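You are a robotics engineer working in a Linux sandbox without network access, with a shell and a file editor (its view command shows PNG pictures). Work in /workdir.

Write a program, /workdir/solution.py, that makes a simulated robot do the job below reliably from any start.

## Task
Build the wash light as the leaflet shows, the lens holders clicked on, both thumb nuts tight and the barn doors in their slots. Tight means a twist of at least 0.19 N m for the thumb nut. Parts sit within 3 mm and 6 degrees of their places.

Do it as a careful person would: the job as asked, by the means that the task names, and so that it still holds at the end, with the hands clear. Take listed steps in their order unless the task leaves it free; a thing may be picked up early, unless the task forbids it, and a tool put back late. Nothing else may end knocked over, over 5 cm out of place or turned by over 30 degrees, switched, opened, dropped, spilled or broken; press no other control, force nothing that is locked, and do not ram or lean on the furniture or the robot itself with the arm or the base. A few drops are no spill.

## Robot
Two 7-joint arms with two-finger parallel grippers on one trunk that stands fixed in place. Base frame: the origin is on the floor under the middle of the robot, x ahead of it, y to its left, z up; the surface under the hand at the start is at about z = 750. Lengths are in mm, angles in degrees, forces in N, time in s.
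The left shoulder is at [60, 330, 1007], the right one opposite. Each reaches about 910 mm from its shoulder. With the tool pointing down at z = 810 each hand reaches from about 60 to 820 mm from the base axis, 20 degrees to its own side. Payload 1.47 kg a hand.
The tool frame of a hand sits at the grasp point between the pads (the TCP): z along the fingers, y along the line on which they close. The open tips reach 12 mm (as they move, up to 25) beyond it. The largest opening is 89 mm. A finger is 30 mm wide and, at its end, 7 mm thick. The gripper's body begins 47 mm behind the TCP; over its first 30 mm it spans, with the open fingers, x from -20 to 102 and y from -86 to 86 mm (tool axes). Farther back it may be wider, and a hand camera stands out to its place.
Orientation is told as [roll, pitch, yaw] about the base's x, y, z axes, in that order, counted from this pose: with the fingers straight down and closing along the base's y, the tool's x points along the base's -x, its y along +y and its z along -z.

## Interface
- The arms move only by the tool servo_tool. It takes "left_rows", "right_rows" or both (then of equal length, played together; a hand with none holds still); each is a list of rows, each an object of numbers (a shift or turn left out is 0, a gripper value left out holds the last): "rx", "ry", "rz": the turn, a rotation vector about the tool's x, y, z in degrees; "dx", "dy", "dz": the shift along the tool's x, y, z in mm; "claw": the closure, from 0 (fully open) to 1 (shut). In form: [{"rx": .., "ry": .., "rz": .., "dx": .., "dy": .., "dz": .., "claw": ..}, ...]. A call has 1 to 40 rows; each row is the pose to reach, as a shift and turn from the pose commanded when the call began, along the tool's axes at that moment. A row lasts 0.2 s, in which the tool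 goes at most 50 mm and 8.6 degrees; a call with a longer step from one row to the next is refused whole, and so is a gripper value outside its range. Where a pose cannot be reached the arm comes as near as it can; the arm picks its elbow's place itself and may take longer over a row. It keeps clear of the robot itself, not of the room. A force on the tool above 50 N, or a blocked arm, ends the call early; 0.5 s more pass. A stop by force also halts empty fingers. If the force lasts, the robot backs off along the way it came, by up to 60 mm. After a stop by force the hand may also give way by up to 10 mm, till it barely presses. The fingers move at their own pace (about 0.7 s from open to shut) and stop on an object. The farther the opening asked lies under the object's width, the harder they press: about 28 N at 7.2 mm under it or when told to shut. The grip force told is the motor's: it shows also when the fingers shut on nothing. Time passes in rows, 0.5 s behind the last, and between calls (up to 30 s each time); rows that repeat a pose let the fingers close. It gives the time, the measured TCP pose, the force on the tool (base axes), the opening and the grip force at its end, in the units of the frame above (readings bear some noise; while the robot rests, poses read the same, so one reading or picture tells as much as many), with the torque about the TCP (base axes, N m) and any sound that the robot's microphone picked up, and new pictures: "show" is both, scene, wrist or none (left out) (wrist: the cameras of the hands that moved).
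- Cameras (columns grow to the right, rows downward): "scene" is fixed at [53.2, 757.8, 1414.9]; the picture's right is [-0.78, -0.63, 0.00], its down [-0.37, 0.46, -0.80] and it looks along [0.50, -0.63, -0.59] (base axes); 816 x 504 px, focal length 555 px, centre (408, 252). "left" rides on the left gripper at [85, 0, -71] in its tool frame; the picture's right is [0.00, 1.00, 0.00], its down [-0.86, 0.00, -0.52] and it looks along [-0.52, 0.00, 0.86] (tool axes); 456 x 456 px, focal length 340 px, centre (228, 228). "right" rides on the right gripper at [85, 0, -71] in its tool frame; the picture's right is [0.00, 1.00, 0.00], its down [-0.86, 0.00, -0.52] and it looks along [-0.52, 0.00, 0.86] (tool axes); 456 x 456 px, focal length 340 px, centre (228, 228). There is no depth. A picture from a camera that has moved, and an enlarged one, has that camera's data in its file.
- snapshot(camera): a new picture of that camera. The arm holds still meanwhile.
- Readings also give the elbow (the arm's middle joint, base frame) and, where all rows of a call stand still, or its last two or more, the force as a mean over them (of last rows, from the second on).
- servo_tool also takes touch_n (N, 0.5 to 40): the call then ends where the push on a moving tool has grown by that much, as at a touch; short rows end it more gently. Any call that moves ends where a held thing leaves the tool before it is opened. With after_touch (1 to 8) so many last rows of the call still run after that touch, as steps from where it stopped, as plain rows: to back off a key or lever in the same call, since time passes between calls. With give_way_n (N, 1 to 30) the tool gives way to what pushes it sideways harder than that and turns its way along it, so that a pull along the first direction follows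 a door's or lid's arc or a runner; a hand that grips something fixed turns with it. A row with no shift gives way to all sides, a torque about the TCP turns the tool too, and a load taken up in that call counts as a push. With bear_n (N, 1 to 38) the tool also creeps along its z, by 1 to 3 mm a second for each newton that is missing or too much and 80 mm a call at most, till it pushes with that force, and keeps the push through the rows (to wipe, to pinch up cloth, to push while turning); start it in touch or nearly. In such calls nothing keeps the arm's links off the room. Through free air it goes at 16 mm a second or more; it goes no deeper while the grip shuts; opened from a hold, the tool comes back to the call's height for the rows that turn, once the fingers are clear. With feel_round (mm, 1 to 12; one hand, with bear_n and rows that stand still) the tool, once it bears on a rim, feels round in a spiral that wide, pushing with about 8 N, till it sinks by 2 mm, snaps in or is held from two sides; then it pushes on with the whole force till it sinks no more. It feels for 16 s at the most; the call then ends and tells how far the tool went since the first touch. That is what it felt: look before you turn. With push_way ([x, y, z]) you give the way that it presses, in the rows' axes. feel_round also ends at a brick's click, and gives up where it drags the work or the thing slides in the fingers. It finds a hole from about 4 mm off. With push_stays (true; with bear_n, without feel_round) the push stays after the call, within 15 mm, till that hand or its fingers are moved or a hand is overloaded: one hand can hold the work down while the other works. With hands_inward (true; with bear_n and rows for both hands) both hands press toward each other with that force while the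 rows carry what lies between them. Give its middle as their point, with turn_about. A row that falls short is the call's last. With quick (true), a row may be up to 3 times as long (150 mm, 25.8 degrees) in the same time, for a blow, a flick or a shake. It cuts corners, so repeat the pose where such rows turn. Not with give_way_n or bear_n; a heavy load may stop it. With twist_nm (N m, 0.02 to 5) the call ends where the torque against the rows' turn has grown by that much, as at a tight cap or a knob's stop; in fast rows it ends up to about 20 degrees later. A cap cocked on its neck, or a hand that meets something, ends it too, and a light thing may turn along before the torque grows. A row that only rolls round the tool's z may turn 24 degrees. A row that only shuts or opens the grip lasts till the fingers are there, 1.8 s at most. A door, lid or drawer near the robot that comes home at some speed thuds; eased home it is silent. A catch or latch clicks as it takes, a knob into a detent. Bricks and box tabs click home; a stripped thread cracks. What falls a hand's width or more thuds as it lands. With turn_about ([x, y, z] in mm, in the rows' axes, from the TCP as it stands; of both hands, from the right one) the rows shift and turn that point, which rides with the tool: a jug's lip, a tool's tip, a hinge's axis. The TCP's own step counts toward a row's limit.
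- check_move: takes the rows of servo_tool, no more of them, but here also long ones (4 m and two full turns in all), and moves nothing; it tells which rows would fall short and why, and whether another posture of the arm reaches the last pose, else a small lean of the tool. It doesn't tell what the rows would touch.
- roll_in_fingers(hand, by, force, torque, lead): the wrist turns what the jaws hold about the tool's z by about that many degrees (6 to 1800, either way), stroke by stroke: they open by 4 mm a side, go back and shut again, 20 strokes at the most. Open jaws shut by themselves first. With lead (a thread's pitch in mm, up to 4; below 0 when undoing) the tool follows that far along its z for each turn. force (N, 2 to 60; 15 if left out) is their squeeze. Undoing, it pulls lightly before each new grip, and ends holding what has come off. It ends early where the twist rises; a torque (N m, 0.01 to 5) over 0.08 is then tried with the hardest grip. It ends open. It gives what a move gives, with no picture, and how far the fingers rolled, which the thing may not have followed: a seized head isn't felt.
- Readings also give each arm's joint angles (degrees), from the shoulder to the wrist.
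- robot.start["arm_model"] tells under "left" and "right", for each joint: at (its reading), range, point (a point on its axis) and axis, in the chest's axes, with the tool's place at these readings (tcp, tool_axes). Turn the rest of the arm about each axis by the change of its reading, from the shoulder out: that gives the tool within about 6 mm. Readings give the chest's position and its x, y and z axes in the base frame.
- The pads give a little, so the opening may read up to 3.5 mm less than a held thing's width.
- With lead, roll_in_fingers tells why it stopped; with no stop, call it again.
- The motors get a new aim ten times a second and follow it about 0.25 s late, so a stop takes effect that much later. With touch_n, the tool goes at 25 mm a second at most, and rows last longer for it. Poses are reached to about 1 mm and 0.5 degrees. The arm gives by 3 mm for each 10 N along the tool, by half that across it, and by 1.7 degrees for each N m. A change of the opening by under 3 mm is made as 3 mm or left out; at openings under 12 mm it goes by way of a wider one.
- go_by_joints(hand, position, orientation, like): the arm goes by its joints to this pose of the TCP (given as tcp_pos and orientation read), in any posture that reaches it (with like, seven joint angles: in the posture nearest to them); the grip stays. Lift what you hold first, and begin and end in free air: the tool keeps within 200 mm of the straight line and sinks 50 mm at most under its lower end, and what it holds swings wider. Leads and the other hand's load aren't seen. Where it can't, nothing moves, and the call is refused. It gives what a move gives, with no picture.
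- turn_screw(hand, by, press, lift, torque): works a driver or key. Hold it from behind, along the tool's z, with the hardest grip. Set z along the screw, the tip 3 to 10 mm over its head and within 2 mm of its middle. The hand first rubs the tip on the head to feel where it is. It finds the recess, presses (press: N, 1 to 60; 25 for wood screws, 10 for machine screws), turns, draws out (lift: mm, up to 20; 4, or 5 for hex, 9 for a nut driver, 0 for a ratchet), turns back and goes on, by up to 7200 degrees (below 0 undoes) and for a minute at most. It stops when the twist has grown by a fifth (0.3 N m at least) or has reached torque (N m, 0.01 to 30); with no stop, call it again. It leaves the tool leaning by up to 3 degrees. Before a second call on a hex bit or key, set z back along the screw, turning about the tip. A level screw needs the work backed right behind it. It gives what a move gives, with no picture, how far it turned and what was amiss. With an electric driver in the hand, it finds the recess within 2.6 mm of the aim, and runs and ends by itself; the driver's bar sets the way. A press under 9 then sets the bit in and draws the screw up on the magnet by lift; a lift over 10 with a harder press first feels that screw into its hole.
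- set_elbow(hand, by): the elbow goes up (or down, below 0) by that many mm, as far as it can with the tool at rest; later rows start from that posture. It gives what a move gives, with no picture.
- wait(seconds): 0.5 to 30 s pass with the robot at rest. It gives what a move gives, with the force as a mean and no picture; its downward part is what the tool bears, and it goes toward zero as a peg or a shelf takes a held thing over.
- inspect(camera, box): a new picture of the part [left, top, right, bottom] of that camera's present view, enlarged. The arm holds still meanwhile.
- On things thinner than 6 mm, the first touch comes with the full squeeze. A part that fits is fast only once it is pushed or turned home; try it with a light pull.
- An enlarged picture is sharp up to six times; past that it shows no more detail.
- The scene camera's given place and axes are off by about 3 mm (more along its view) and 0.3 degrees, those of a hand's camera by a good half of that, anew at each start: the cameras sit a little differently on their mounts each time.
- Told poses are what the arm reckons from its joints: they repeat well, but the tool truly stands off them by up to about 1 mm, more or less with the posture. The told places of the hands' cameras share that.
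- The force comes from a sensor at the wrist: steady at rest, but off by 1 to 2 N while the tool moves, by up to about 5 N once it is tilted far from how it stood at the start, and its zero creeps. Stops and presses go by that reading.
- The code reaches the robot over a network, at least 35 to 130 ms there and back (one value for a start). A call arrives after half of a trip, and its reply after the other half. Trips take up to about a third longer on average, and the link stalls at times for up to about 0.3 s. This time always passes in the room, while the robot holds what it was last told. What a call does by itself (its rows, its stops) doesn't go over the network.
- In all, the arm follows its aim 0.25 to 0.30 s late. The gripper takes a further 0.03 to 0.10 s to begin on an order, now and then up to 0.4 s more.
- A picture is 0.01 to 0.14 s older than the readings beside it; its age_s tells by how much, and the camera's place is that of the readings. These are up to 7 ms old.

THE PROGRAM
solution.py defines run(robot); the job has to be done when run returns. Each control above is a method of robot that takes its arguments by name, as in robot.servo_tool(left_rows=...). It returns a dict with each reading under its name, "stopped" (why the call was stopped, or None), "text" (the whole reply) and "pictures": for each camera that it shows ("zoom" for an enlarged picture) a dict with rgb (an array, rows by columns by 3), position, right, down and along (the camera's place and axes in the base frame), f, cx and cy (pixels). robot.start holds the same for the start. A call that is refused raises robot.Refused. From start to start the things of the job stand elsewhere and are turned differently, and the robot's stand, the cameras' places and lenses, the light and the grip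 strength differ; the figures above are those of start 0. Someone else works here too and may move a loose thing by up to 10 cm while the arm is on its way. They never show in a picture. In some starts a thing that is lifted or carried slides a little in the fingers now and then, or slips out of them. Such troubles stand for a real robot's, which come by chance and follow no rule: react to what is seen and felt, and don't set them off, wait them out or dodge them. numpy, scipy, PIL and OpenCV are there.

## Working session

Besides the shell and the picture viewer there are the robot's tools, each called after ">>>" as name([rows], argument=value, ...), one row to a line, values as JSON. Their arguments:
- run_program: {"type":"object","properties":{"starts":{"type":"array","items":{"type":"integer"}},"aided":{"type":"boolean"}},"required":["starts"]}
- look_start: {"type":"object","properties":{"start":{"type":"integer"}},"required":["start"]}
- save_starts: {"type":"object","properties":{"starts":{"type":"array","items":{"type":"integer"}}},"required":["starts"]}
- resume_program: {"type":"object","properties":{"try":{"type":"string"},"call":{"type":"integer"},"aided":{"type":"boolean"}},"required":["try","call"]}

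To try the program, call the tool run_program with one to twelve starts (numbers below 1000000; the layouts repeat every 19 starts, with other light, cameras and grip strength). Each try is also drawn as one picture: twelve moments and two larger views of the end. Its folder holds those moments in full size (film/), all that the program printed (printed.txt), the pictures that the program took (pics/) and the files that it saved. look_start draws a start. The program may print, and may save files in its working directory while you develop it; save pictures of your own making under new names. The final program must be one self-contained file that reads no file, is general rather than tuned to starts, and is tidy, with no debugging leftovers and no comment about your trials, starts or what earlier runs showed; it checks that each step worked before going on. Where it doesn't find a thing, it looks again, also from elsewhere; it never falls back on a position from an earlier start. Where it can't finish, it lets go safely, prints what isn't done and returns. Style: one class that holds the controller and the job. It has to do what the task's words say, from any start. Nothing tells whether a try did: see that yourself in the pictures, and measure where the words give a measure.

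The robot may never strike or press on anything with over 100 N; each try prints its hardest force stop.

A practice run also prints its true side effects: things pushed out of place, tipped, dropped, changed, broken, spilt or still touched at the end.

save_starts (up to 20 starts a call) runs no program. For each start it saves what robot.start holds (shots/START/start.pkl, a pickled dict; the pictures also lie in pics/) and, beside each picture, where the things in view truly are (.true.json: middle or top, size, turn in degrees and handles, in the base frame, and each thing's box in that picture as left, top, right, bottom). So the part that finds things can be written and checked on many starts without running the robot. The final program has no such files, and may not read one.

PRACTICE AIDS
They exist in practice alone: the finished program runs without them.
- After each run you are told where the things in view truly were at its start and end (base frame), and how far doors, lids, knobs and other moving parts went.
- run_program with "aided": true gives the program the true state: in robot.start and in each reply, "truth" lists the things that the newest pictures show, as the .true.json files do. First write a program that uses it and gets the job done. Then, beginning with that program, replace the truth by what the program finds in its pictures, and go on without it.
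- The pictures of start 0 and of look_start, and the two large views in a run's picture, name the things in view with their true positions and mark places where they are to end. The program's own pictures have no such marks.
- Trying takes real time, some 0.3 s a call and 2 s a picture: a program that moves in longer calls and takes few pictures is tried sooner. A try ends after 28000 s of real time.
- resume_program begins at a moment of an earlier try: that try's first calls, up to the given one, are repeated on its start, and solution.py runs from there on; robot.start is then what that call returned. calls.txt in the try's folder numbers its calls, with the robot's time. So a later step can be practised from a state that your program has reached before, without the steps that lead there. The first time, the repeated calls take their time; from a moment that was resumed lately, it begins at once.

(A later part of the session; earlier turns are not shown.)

>>> run_program(starts=[20,21,22,23,25,26,27,28,29,31,32,33], aided=true)

```text
start 20: the program ran to its end; ended at 16 s after 5 calls; force stops 0; side effects: none; picture: runs/009_start20/film.png
truly, at the start (base frame, mm): wash light housing middle [421.0, 57.0, 800.0], turned -87.0 degrees; frosted lens middle [244.0, -38.0, 758.0], turned 17.0 degrees; frosted lens middle [267.0, -203.0, 758.0], turned -45.0 degrees; frosted lens middle [466.0, -87.0, 758.0], turned 100.0 degrees; frosted lens middle [351.0, -91.0, 758.0], turned 133.0 degrees; front cover middle [561.0, 381.0, 774.0], turned 1.0 degrees; cover spacer middle [323.0, 196.0, 765.0], turned -83.0 degrees; cover spacer middle [489.0, 226.0, 765.0], turned -146.0 degrees; long barn door middle [567.0, -247.0, 800.0],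 turned -93.0 degrees; long barn door middle [527.0, -245.0, 800.0], turned -93.0 degrees; short barn door middle [486.0, -243.0, 800.0], turned -93.0 degrees; short barn door middle [446.0, -240.0, 800.0], turned -93.0 degrees; lens holder middle [253.0, 87.0, 760.0], turned 163.0 degrees; lens holder middle [396.0, 314.0, 760.0], turned -171.0 degrees; lens holder middle [260.0, 303.0, 760.0], turned -57.0 degrees; lens holder middle [568.0, 106.0, 760.0], turned -85.0 degrees
truly, at the end (base frame, mm): wash light housing middle [421.0, 57.0, 800.0], turned -87.0 degrees; frosted lens middle [244.0, -38.0, 758.0], turned 17.0 degrees; frosted lens middle [267.0, -203.0, 758.0], turned -45.0 degrees; front cover middle [561.0, 381.0, 774.0], turned 1.0 degrees; cover spacer middle [323.0, 196.0, 765.0], turned -83.0 degrees; cover spacer middle [489.0, 226.0, 765.0], turned -146.0 degrees; long barn door middle [567.0, -247.0, 800.0], turned -93.0 degrees; long barn door middle [527.0, -245.0, 800.0], turned -93.0 degrees; short barn door middle [486.0, -243.0, 800.0], turned -93.0 degrees; short barn door middle [446.0, -240.0, 800.0], turned -93.0 degrees; lens holder middle [253.0, 87.0, 760.0], turned 163.0 degrees; lens holder middle [396.0, 314.0, 760.0], turned -171.0 degrees; lens holder middle [260.0, 303.0, 760.0], turned -57.0 degrees; lens holder middle [568.0, 106.0, 760.0], turned -85.0 degrees; thumb nut middle [538.0, -121.0, 760.0], turned 89.0 degrees; door holder middle [506.0, -244.0, 763.0], turned -93.0 degrees

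start 21: the program ran to its end; ended at 15 s after 5 calls; force stops 0; side effects: none; picture: runs/009_start21/film.png
truly, at the start (base frame, mm): wash light housing middle [630.0, 64.0, 800.0], turned -88.0 degrees; frosted lens middle [452.0, -243.0, 758.0], turned 155.0 degrees; frosted lens middle [489.0, -150.0, 758.0], turned -162.0 degrees; frosted lens middle [433.0, -63.0, 758.0], turned 176.0 degrees; frosted lens middle [593.0, -98.0, 758.0], turned -30.0 degrees; front cover middle [743.0, 336.0, 774.0], turned -87.0 degrees; cover spacer middle [812.0, 81.0, 765.0], turned -29.0 degrees; cover spacer middle [681.0, -107.0, 765.0], turned -36.0 degrees; long barn door middle [677.0, -243.0, 800.0], turned -77.0 degrees; long barn door middle [638.0, -253.0, 800.0], turned -77.0 degrees; short barn door middle [597.0, -262.0, 800.0], turned -77.0 degrees; short barn door middle [558.0, -271.0, 800.0], turned -77.0 degrees; lens holder middle [514.0, 245.0, 760.0], turned -119.0 degrees; lens holder middle [477.0, 117.0, 760.0], turned 17.0 degrees; lens holder middle [434.0, 192.0, 760.0], turned 88.0 degrees; lens holder middle [565.0, 424.0, 760.0], turned 57.0 degrees
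truly, at the end (base frame, mm): wash light housing middle [630.0, 64.0, 800.0], turned -88.0 degrees; frosted lens middle [452.0, -243.0, 758.0], turned 155.0 degrees; frosted lens middle [489.0, -150.0, 758.0], turned -162.0 degrees; frosted lens middle [433.0, -63.0, 758.0], turned 176.0 degrees; frosted lens middle [593.0, -98.0, 758.0], turned -30.0 degrees; front cover middle [743.0, 336.0, 774.0], turned -87.0 degrees; cover spacer middle [812.0, 81.0, 765.0], turned -29.0 degrees; cover spacer middle [681.0, -107.0, 765.0], turned -36.0 degrees; long barn door middle [677.0, -243.0, 800.0], turned -77.0 degrees; long barn door middle [638.0, -253.0, 800.0], turned -77.0 degrees; short barn door middle [597.0, -262.0, 800.0], turned -77.0 degrees; short barn door middle [558.0, -271.0, 800.0], turned -77.0 degrees; lens holder middle [514.0, 245.0, 760.0], turned -119.0 degrees; lens holder middle [477.0, 117.0, 760.0], turned 17.0 degrees; lens holder middle [434.0, 192.0, 760.0], turned 88.0 degrees; lens holder middle [565.0, 424.0, 760.0], turned 57.0 degrees

start 22: the program ran to its end; ended at 17 s after 5 calls; force stops 0; side effects: none; picture: runs/009_start22/film.png
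truly, at the start (base frame, mm): wash light housing middle [561.0, 84.0, 800.0], turned -93.0 degrees; frosted lens middle [494.0, -88.0, 758.0], turned 164.0 degrees; frosted lens middle [350.0, -127.0, 758.0], turned 79.0 degrees; frosted lens middle [599.0, -97.0, 758.0], turned -132.0 degrees; frosted lens middle [728.0, -32.0, 758.0], turned -175.0 degrees; front cover middle [661.0, 417.0, 774.0], turned -115.0 degrees; cover spacer middle [450.0, 38.0, 765.0], turned 162.0 degrees; cover spacer middle [489.0, 353.0, 765.0], turned 174.0 degrees; long barn door middle [643.0, -249.0, 800.0], turned -110.0 degrees; long barn door middle [606.0, -235.0, 800.0], turned -110.0 degrees; short barn door middle [567.0, -221.0, 800.0], turned -110.0 degrees; short barn door middle [529.0, -208.0, 800.0], turned -110.0 degrees; lens holder middle [549.0, 251.0, 760.0], turned -156.0 degrees; lens holder middle [470.0, 269.0, 760.0], turned -11.0 degrees; lens holder middle [686.0, 123.0, 760.0], turned -133.0 degrees; lens holder middle [687.0, 188.0, 760.0], turned 152.0 degrees
truly, at the end (base frame, mm): wash light housing middle [561.0, 84.0, 800.0], turned -93.0 degrees; frosted lens middle [494.0, -88.0, 758.0], turned 164.0 degrees; frosted lens middle [599.0, -97.0, 758.0], turned -132.0 degrees; frosted lens middle [728.0, -32.0, 758.0], turned -175.0 degrees; front cover middle [661.0, 417.0, 774.0], turned -115.0 degrees; cover spacer middle [450.0, 38.0, 765.0], turned 162.0 degrees; cover spacer middle [489.0, 353.0, 765.0], turned 174.0 degrees; long barn door middle [643.0, -249.0, 800.0], turned -110.0 degrees; long barn door middle [606.0, -235.0, 800.0], turned -110.0 degrees; short barn door middle [567.0, -221.0, 800.0], turned -110.0 degrees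; short barn door middle [529.0, -208.0, 800.0], turned -110.0 degrees; lens holder middle [549.0, 251.0, 760.0], turned -156.0 degrees; lens holder middle [470.0, 269.0, 760.0], turned -11.0 degrees; lens holder middle [686.0, 123.0, 760.0], turned -133.0 degrees; lens holder middle [687.0, 188.0, 760.0], turned 152.0 degrees; thumb nut middle [418.0, 120.0, 760.0], turned 179.0 degrees

start 23: the program ran to its end; ended at 17 s after 5 calls; force stops 0; side effects: none; picture: runs/009_start23/film.png
truly, at the start (base frame, mm): wash light housing middle [493.0, 179.0, 800.0], turned 26.0 degrees; frosted lens middle [420.0, -91.0, 758.0], turned -97.0 degrees; frosted lens middle [355.0, -178.0, 758.0], turned -174.0 degrees; frosted lens middle [297.0, -273.0, 758.0], turned -154.0 degrees; frosted lens middle [418.0, -26.0, 758.0], turned 92.0 degrees; front cover middle [604.0, 430.0, 774.0], turned 35.0 degrees; cover spacer middle [367.0, -76.0, 765.0], turned -94.0 degrees; cover spacer middle [350.0, 425.0, 765.0], turned -69.0 degrees; long barn door middle [613.0, -192.0, 800.0], turned -86.0 degrees; long barn door middle [573.0, -195.0, 800.0], turned -86.0 degrees; short barn door middle [532.0, -197.0, 800.0], turned -86.0 degrees; short barn door middle [492.0, -200.0, 800.0], turned -86.0 degrees; lens holder middle [276.0, 48.0, 760.0], turned 9.0 degrees; lens holder middle [394.0, 512.0, 760.0], turned 163.0 degrees; lens holder middle [296.0, 227.0, 760.0], turned 15.0 degrees; lens holder middle [311.0, 294.0, 760.0], turned -130.0 degrees
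truly, at the end (base frame, mm): wash light housing middle [493.0, 179.0, 800.0], turned 26.0 degrees; frosted lens middle [420.0, -91.0, 758.0], turned -97.0 degrees; frosted lens middle [355.0, -178.0, 758.0], turned -174.0 degrees; frosted lens middle [297.0, -273.0, 758.0], turned -154.0 degrees; frosted lens middle [418.0, -26.0, 758.0], turned 92.0 degrees; front cover middle [604.0, 430.0, 774.0], turned 35.0 degrees; cover spacer middle [367.0, -76.0, 765.0], turned -94.0 degrees; cover spacer middle [350.0, 425.0, 765.0], turned -69.0 degrees; long barn door middle [613.0, -192.0, 800.0], turned -86.0 degrees; long barn door middle [573.0, -195.0, 800.0], turned -86.0 degrees; short barn door middle [532.0, -197.0, 800.0], turned -86.0 degrees; short barn door middle [492.0, -200.0, 800.0], turned -86.0 degrees; lens holder middle [276.0, 48.0, 760.0], turned 9.0 degrees; lens holder middle [394.0, 512.0, 760.0], turned 163.0 degrees; lens holder middle [296.0, 227.0, 760.0], turned 15.0 degrees; lens holder middle [311.0, 294.0, 760.0], turned -130.0 degrees

start 25: the program ran to its end; ended at 16 s after 5 calls; force stops 0; side effects: none; picture: runs/009_start25/film.png
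truly, at the start (base frame, mm): wash light housing middle [638.0, 39.0, 800.0], turned 60.0 degrees; frosted lens middle [456.0, 59.0, 758.0], turned -66.0 degrees; frosted lens middle [437.0, -47.0, 758.0], turned -169.0 degrees; frosted lens middle [525.0, 270.0, 758.0], turned -135.0 degrees; frosted lens middle [386.0, -163.0, 758.0], turned -13.0 degrees; front cover middle [778.0, 404.0, 774.0], turned 78.0 degrees; cover spacer middle [474.0, 400.0, 765.0], turned -179.0 degrees; cover spacer middle [577.0, 271.0, 765.0], turned -84.0 degrees; long barn door middle [633.0, -195.0, 800.0], turned -62.0 degrees; long barn door middle [598.0, -214.0, 800.0], turned -62.0 degrees; short barn door middle [562.0, -234.0, 800.0], turned -62.0 degrees; short barn door middle [527.0, -253.0, 800.0], turned -62.0 degrees; lens holder middle [637.0, 211.0, 760.0], turned 56.0 degrees; lens holder middle [378.0, 53.0, 760.0], turned 111.0 degrees; lens holder middle [726.0, 239.0, 760.0], turned 60.0 degrees; lens holder middle [376.0, 274.0, 760.0], turned -38.0 degrees
truly, at the end (base frame, mm): wash light housing middle [638.0, 39.0, 800.0], turned 60.0 degrees; frosted lens middle [456.0, 59.0, 758.0], turned -66.0 degrees; frosted lens middle [437.0, -47.0, 758.0], turned -169.0 degrees; frosted lens middle [525.0, 270.0, 758.0], turned -135.0 degrees; frosted lens middle [386.0, -163.0, 758.0], turned -13.0 degrees; front cover middle [778.0, 404.0, 774.0], turned 78.0 degrees; cover spacer middle [474.0, 400.0, 765.0], turned -179.0 degrees; cover spacer middle [577.0, 271.0, 765.0], turned -84.0 degrees; long barn door middle [633.0, -195.0, 800.0], turned -62.0 degrees; long barn door middle [598.0, -214.0, 800.0], turned -62.0 degrees; short barn door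 middle [562.0, -234.0, 800.0], turned -62.0 degrees; short barn door middle [527.0, -253.0, 800.0], turned -62.0 degrees; lens holder middle [637.0, 211.0, 760.0], turned 56.0 degrees; lens holder middle [378.0, 53.0, 760.0], turned 111.0 degrees; lens holder middle [726.0, 239.0, 760.0], turned 60.0 degrees; lens holder middle [376.0, 274.0, 760.0], turned -38.0 degrees

start 26: the program ran to its end; ended at 16 s after 5 calls; force stops 0; side effects: none; picture: runs/009_start26/film.png
truly, at the start (base frame, mm): wash light housing middle [575.0, 154.0, 800.0], turned -178.0 degrees; frosted lens middle [350.0, 170.0, 758.0], turned -95.0 degrees; frosted lens middle [347.0, -200.0, 758.0], turned -120.0 degrees; frosted lens middle [425.0, -66.0, 758.0], turned -36.0 degrees; frosted lens middle [466.0, -250.0, 758.0], turned -55.0 degrees; front cover middle [515.0, 490.0, 774.0], turned -114.0 degrees; cover spacer middle [352.0, 440.0, 765.0], turned -107.0 degrees; cover spacer middle [378.0, 61.0, 765.0], turned -140.0 degrees; long barn door middle [653.0, -134.0, 800.0], turned -73.0 degrees; long barn door middle [614.0, -146.0, 800.0], turned -73.0 degrees; short barn door middle [575.0, -158.0, 800.0], turned -73.0 degrees; short barn door middle [537.0, -169.0, 800.0], turned -73.0 degrees; lens holder middle [340.0, 382.0, 760.0], turned 33.0 degrees; lens holder middle [589.0, 323.0, 760.0], turned -90.0 degrees; lens holder middle [394.0, 255.0, 760.0], turned 159.0 degrees; lens holder middle [424.0, 182.0, 760.0], turned -60.0 degrees
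truly, at the end (base frame, mm): wash light housing middle [575.0, 154.0, 800.0], turned -178.0 degrees; frosted lens middle [350.0, 170.0, 758.0], turned -95.0 degrees; frosted lens middle [347.0, -200.0, 758.0], turned -120.0 degrees; frosted lens middle [425.0, -66.0, 758.0], turned -36.0 degrees; frosted lens middle [466.0, -250.0, 758.0], turned -55.0 degrees; front cover middle [515.0, 490.0, 774.0], turned -114.0 degrees; cover spacer middle [352.0, 440.0, 765.0], turned -107.0 degrees; cover spacer middle [378.0, 61.0, 765.0], turned -140.0 degrees; long barn door middle [653.0, -134.0, 800.0], turned -73.0 degrees; long barn door middle [614.0, -146.0, 800.0], turned -73.0 degrees; short barn door middle [575.0, -158.0, 800.0], turned -73.0 degrees; short barn door middle [537.0, -169.0, 800.0], turned -73.0 degrees; lens holder middle [340.0, 382.0, 760.0], turned 33.0 degrees; lens holder middle [589.0, 323.0, 760.0], turned -90.0 degrees; lens holder middle [394.0, 255.0, 760.0], turned 159.0 degrees; lens holder middle [424.0, 182.0, 760.0], turned -60.0 degrees

start 27: the program ran to its end; ended at 17 s after 5 calls; force stops 0; side effects: none; picture: runs/009_start27/film.png
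truly, at the start (base frame, mm): wash light housing middle [565.0, -62.0, 800.0], turned 90.0 degrees; frosted lens middle [442.0, -364.0, 758.0], turned -148.0 degrees; frosted lens middle [459.0, -206.0, 758.0], turned -101.0 degrees; frosted lens middle [309.0, 110.0, 758.0], turned -156.0 degrees; frosted lens middle [372.0, -121.0, 758.0], turned 176.0 degrees; front cover middle [592.0, 280.0, 774.0], turned 104.0 degrees; cover spacer middle [328.0, -28.0, 765.0], turned -44.0 degrees; cover spacer middle [409.0, -52.0, 765.0], turned -5.0 degrees; long barn door middle [639.0, -291.0, 800.0], turned -89.0 degrees; long barn door middle [599.0, -292.0, 800.0], turned -89.0 degrees; short barn door middle [557.0, -292.0, 800.0], turned -89.0 degrees; short barn door middle [517.0, -293.0, 800.0], turned -89.0 degrees; lens holder middle [269.0, 242.0, 760.0], turned -45.0 degrees; lens holder middle [439.0, 273.0, 760.0], turned -90.0 degrees; lens holder middle [563.0, 98.0, 760.0], turned -70.0 degrees; lens holder middle [425.0, 147.0, 760.0], turned 28.0 degrees
truly, at the end (base frame, mm): wash light housing middle [565.0, -62.0, 800.0], turned 90.0 degrees; frosted lens middle [442.0, -364.0, 758.0], turned -148.0 degrees; frosted lens middle [459.0, -206.0, 758.0], turned -101.0 degrees; frosted lens middle [309.0, 110.0, 758.0], turned -156.0 degrees; frosted lens middle [372.0, -121.0, 758.0], turned 176.0 degrees; front cover middle [592.0, 280.0, 774.0], turned 104.0 degrees; cover spacer middle [328.0, -28.0, 765.0], turned -44.0 degrees; cover spacer middle [409.0, -52.0, 765.0], turned -5.0 degrees; long barn door middle [639.0, -291.0, 800.0], turned -89.0 degrees; long barn door middle [599.0, -292.0, 800.0], turned -89.0 degrees; short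 barn door middle [557.0, -292.0, 800.0], turned -89.0 degrees; short barn door middle [517.0, -293.0, 800.0], turned -89.0 degrees; lens holder middle [269.0, 242.0, 760.0], turned -45.0 degrees; lens holder middle [439.0, 273.0, 760.0], turned -90.0 degrees; lens holder middle [563.0, 98.0, 760.0], turned -70.0 degrees; lens holder middle [425.0, 147.0, 760.0], turned 28.0 degrees

start 28: the program ran to its end; ended at 17 s after 5 calls; force stops 0; side effects: none; picture: runs/009_start28/film.png
truly, at the start (base frame, mm): wash light housing middle [504.0, 18.0, 800.0], turned -86.0 degrees; frosted lens middle [627.0, -13.0, 758.0], turned -157.0 degrees; frosted lens middle [379.0, -261.0, 758.0], turned -79.0 degrees; frosted lens middle [436.0, -337.0, 758.0], turned -134.0 degrees; frosted lens middle [529.0, -167.0, 758.0], turned 67.0 degrees; front cover middle [622.0, 318.0, 774.0], turned -69.0 degrees; cover spacer middle [513.0, -224.0, 765.0], turned -146.0 degrees; cover spacer middle [386.0, 181.0, 765.0], turned -116.0 degrees; long barn door middle [697.0, -317.0, 800.0], turned -94.0 degrees; long barn door middle [658.0, -315.0, 800.0], turned -94.0 degrees; short barn door middle [616.0, -312.0, 800.0], turned -94.0 degrees; short barn door middle [576.0, -309.0, 800.0], turned -94.0 degrees; lens holder middle [345.0, 239.0, 760.0], turned -172.0 degrees; lens holder middle [457.0, 198.0, 760.0], turned 139.0 degrees; lens holder middle [649.0, 72.0, 760.0], turned -165.0 degrees; lens holder middle [348.0, 51.0, 760.0], turned -81.0 degrees
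truly, at the end (base frame, mm): wash light housing middle [504.0, 18.0, 800.0], turned -86.0 degrees; frosted lens middle [379.0, -261.0, 758.0], turned -79.0 degrees; frosted lens middle [436.0, -337.0, 758.0], turned -134.0 degrees; frosted lens middle [529.0, -167.0, 758.0], turned 67.0 degrees; front cover middle [622.0, 318.0, 774.0], turned -69.0 degrees; cover spacer middle [513.0, -224.0, 765.0], turned -146.0 degrees; cover spacer middle [386.0, 181.0, 765.0], turned -116.0 degrees; long barn door middle [658.0, -315.0, 800.0], turned -94.0 degrees; short barn door middle [616.0, -312.0, 800.0], turned -94.0 degrees; short barn door middle [576.0, -309.0, 800.0], turned -94.0 degrees; lens holder middle [345.0, 239.0, 760.0], turned -172.0 degrees; lens holder middle [457.0, 198.0, 760.0], turned 139.0 degrees; lens holder middle [649.0, 72.0, 760.0], turned -165.0 degrees; lens holder middle [348.0, 51.0, 760.0], turned -81.0 degrees; thumb nut middle [332.0, -192.0, 760.0], turned 101.0 degrees; thumb nut middle [403.0, -404.0, 760.0], turned 104.0 degrees

start 29: the program ran to its end; ended at 16 s after 5 calls; force stops 0; side effects: none; picture: runs/009_start29/film.png
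truly, at the start (base frame, mm): wash light housing middle [462.0, 6.0, 800.0], turned -89.0 degrees; frosted lens middle [317.0, -275.0, 758.0], turned -108.0 degrees; frosted lens middle [578.0, -162.0, 758.0], turned 7.0 degrees; frosted lens middle [444.0, -189.0, 758.0], turned -57.0 degrees; frosted lens middle [377.0, -182.0, 758.0], turned 173.0 degrees; front cover middle [580.0, 277.0, 774.0], turned 74.0 degrees; cover spacer middle [580.0, -21.0, 765.0], turned -66.0 degrees; cover spacer middle [407.0, 302.0, 765.0], turned -149.0 degrees; long barn door middle [644.0, -287.0, 800.0], turned -98.0 degrees; long barn door middle [604.0, -282.0, 800.0], turned -98.0 degrees; short barn door middle [563.0, -276.0, 800.0], turned -98.0 degrees; short barn door middle [524.0, -270.0, 800.0], turned -98.0 degrees; lens holder middle [451.0, 152.0, 760.0], turned 119.0 degrees; lens holder middle [280.0, -39.0, 760.0], turned -22.0 degrees; lens holder middle [608.0, 48.0, 760.0], turned -47.0 degrees; lens holder middle [359.0, 205.0, 760.0], turned -168.0 degrees
truly, at the end (base frame, mm): wash light housing middle [462.0, 6.0, 800.0], turned -89.0 degrees; frosted lens middle [317.0, -275.0, 758.0], turned -108.0 degrees; frosted lens middle [578.0, -162.0, 758.0], turned 7.0 degrees; frosted lens middle [444.0, -189.0, 758.0], turned -57.0 degrees; front cover middle [580.0, 277.0, 774.0], turned 74.0 degrees; cover spacer middle [580.0, -21.0, 765.0], turned -66.0 degrees; cover spacer middle [407.0, 302.0, 765.0], turned -149.0 degrees; long barn door middle [644.0, -287.0, 800.0], turned -98.0 degrees; long barn door middle [604.0, -282.0, 800.0], turned -98.0 degrees; short barn door middle [563.0, -276.0, 800.0], turned -98.0 degrees; short barn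 door middle [524.0, -270.0, 800.0], turned -98.0 degrees; lens holder middle [451.0, 152.0, 760.0], turned 119.0 degrees; lens holder middle [280.0, -39.0, 760.0], turned -22.0 degrees; lens holder middle [608.0, 48.0, 760.0], turned -47.0 degrees; lens holder middle [359.0, 205.0, 760.0], turned -168.0 degrees; thumb nut middle [290.0, 73.0, 760.0], turned 71.0 degrees

start 31: the program ran to its end; ended at 17 s after 5 calls; force stops 0; side effects: none; picture: runs/009_start31/film.png
truly, at the start (base frame, mm): wash light housing middle [558.0, 46.0, 800.0], turned -90.0 degrees; frosted lens middle [441.0, 118.0, 758.0], turned 106.0 degrees; frosted lens middle [367.0, -24.0, 758.0], turned -24.0 degrees; frosted lens middle [676.0, -57.0, 758.0], turned 170.0 degrees; frosted lens middle [683.0, -255.0, 758.0], turned 75.0 degrees; front cover middle [630.0, 391.0, 774.0], turned -146.0 degrees; cover spacer middle [464.0, -86.0, 765.0], turned 30.0 degrees; cover spacer middle [734.0, 3.0, 765.0], turned -81.0 degrees; long barn door middle [543.0, -231.0, 800.0], turned -111.0 degrees; long barn door middle [506.0, -217.0, 800.0], turned -111.0 degrees; short barn door middle [467.0, -202.0, 800.0], turned -111.0 degrees; short barn door middle [430.0, -188.0, 800.0], turned -111.0 degrees; lens holder middle [444.0, 254.0, 760.0], turned -92.0 degrees; lens holder middle [680.0, 76.0, 760.0], turned 106.0 degrees; lens holder middle [703.0, 228.0, 760.0], turned -90.0 degrees; lens holder middle [450.0, 364.0, 760.0], turned 39.0 degrees
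truly, at the end (base frame, mm): wash light housing middle [558.0, 46.0, 800.0], turned -90.0 degrees; frosted lens middle [441.0, 118.0, 758.0], turned 106.0 degrees; frosted lens middle [367.0, -24.0, 758.0], turned -24.0 degrees; frosted lens middle [676.0, -57.0, 758.0], turned 170.0 degrees; frosted lens middle [683.0, -255.0, 758.0], turned 75.0 degrees; front cover middle [630.0, 391.0, 774.0], turned -146.0 degrees; cover spacer middle [734.0, 3.0, 765.0], turned -81.0 degrees; long barn door middle [543.0, -231.0, 800.0], turned -111.0 degrees; long barn door middle [506.0, -217.0, 800.0], turned -111.0 degrees; short barn door middle [467.0, -202.0, 800.0], turned -111.0 degrees; short barn door middle [430.0, -188.0, 800.0], turned -111.0 degrees; lens holder middle [444.0, 254.0, 760.0], turned -92.0 degrees; lens holder middle [680.0, 76.0, 760.0], turned 106.0 degrees; lens holder middle [703.0, 228.0, 760.0], turned -90.0 degrees; lens holder middle [450.0, 364.0, 760.0], turned 39.0 degrees; thumb nut middle [665.0, -114.0, 760.0], turned -155.0 degrees

start 32: the program ran to its end; ended at 16 s after 5 calls; force stops 0; side effects: none; picture: runs/009_start32/film.png
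truly, at the start (base frame, mm): wash light housing middle [441.0, -62.0, 800.0], turned -180.0 degrees; frosted lens middle [235.0, -62.0, 758.0], turned 100.0 degrees; frosted lens middle [273.0, -200.0, 758.0], turned -149.0 degrees; frosted lens middle [338.0, -351.0, 758.0], turned 170.0 degrees; frosted lens middle [328.0, 61.0, 758.0], turned 38.0 degrees; front cover middle [500.0, 375.0, 774.0], turned -124.0 degrees; cover spacer middle [249.0, 342.0, 765.0], turned 144.0 degrees; cover spacer middle [428.0, 128.0, 765.0], turned 6.0 degrees; long barn door middle [521.0, -240.0, 800.0], turned -90.0 degrees; long barn door middle [481.0, -240.0, 800.0], turned -90.0 degrees; short barn door middle [440.0, -240.0, 800.0], turned -90.0 degrees; short barn door middle [400.0, -240.0, 800.0], turned -90.0 degrees; lens holder middle [480.0, 93.0, 760.0], turned -145.0 degrees; lens holder middle [323.0, 284.0, 760.0], turned 65.0 degrees; lens holder middle [559.0, 108.0, 760.0], turned 79.0 degrees; lens holder middle [316.0, 403.0, 760.0], turned 108.0 degrees
truly, at the end (base frame, mm): wash light housing middle [441.0, -62.0, 800.0], turned -180.0 degrees; frosted lens middle [235.0, -62.0, 758.0], turned 100.0 degrees; frosted lens middle [273.0, -200.0, 758.0], turned -149.0 degrees; frosted lens middle [338.0, -351.0, 758.0], turned 170.0 degrees; frosted lens middle [328.0, 61.0, 758.0], turned 38.0 degrees; front cover middle [500.0, 375.0, 774.0], turned -124.0 degrees; cover spacer middle [249.0, 342.0, 765.0], turned 144.0 degrees; cover spacer middle [428.0, 128.0, 765.0], turned 6.0 degrees; long barn door middle [521.0, -240.0, 800.0], turned -90.0 degrees; long barn door middle [481.0, -240.0, 800.0], turned -90.0 degrees; short barn door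 middle [440.0, -240.0, 800.0], turned -90.0 degrees; short barn door middle [400.0, -240.0, 800.0], turned -90.0 degrees; lens holder middle [480.0, 93.0, 760.0], turned -145.0 degrees; lens holder middle [323.0, 284.0, 760.0], turned 65.0 degrees; lens holder middle [559.0, 108.0, 760.0], turned 79.0 degrees; lens holder middle [316.0, 403.0, 760.0], turned 108.0 degrees

start 33: the program ran to its end; ended at 17 s after 5 calls; force stops 0; side effects: none; picture: runs/009_start33/film.png
truly, at the start (base frame, mm): wash light housing middle [645.0, 96.0, 800.0], turned -96.0 degrees; frosted lens middle [495.0, -35.0, 758.0], turned -44.0 degrees; frosted lens middle [529.0, -327.0, 758.0], turned -92.0 degrees; frosted lens middle [783.0, 9.0, 758.0], turned -131.0 degrees; frosted lens middle [742.0, -120.0, 758.0], turned -162.0 degrees; front cover middle [658.0, 399.0, 774.0], turned 106.0 degrees; cover spacer middle [535.0, 187.0, 765.0], turned -1.0 degrees; cover spacer middle [475.0, 231.0, 765.0], turned 107.0 degrees; long barn door middle [721.0, -240.0, 800.0], turned -90.0 degrees; long barn door middle [681.0, -240.0, 800.0], turned -90.0 degrees; short barn door middle [640.0, -240.0, 800.0], turned -90.0 degrees; short barn door middle [600.0, -240.0, 800.0], turned -90.0 degrees; lens holder middle [784.0, 275.0, 760.0], turned -91.0 degrees; lens holder middle [439.0, 94.0, 760.0], turned 114.0 degrees; lens holder middle [789.0, 177.0, 760.0], turned 109.0 degrees; lens holder middle [527.0, 382.0, 760.0], turned -31.0 degrees
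truly, at the end (base frame, mm): wash light housing middle [645.0, 96.0, 800.0], turned -96.0 degrees; frosted lens middle [495.0, -35.0, 758.0], turned -44.0 degrees; frosted lens middle [529.0, -327.0, 758.0], turned -92.0 degrees; frosted lens middle [783.0, 9.0, 758.0], turned -131.0 degrees; frosted lens middle [742.0, -120.0, 758.0], turned -162.0 degrees; front cover middle [658.0, 399.0, 774.0], turned 106.0 degrees; cover spacer middle [535.0, 187.0, 765.0], turned -1.0 degrees; cover spacer middle [475.0, 231.0, 765.0], turned 107.0 degrees; long barn door middle [721.0, -240.0, 800.0], turned -90.0 degrees; long barn door middle [681.0, -240.0, 800.0], turned -90.0 degrees; short barn door middle [640.0, -240.0, 800.0], turned -90.0 degrees; short barn door middle [600.0, -240.0, 800.0], turned -90.0 degrees; lens holder middle [784.0, 275.0, 760.0], turned -91.0 degrees; lens holder middle [439.0, 94.0, 760.0], turned 114.0 degrees; lens holder middle [789.0, 177.0, 760.0], turned 109.0 degrees; lens holder middle [527.0, 382.0, 760.0], turned -31.0 degrees
```

```bash
cd /workdir; ls -la --time-style=full-iso runs/009_*/printed.txt | awk '{print $5,$7,$9}'
```

```text
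0 23:19:55.515634326 runs/009_start20/printed.txt
0 23:19:56.126937894 runs/009_start21/printed.txt
0 23:20:41.234592187 runs/009_start22/printed.txt
0 23:21:17.705078923 runs/009_start23/printed.txt
0 23:20:36.222147442 runs/009_start25/printed.txt
0 23:21:22.756457506 runs/009_start26/printed.txt
0 23:19:58.444845792 runs/009_start27/printed.txt
0 23:19:58.509840552 runs/009_start28/printed.txt
0 23:21:23.519872622 runs/009_start29/printed.txt
0 23:20:43.646663162 runs/009_start31/printed.txt
0 23:20:40.445842321 runs/009_start32/printed.txt
0 23:21:20.871332348 runs/009_start33/printed.txt
```

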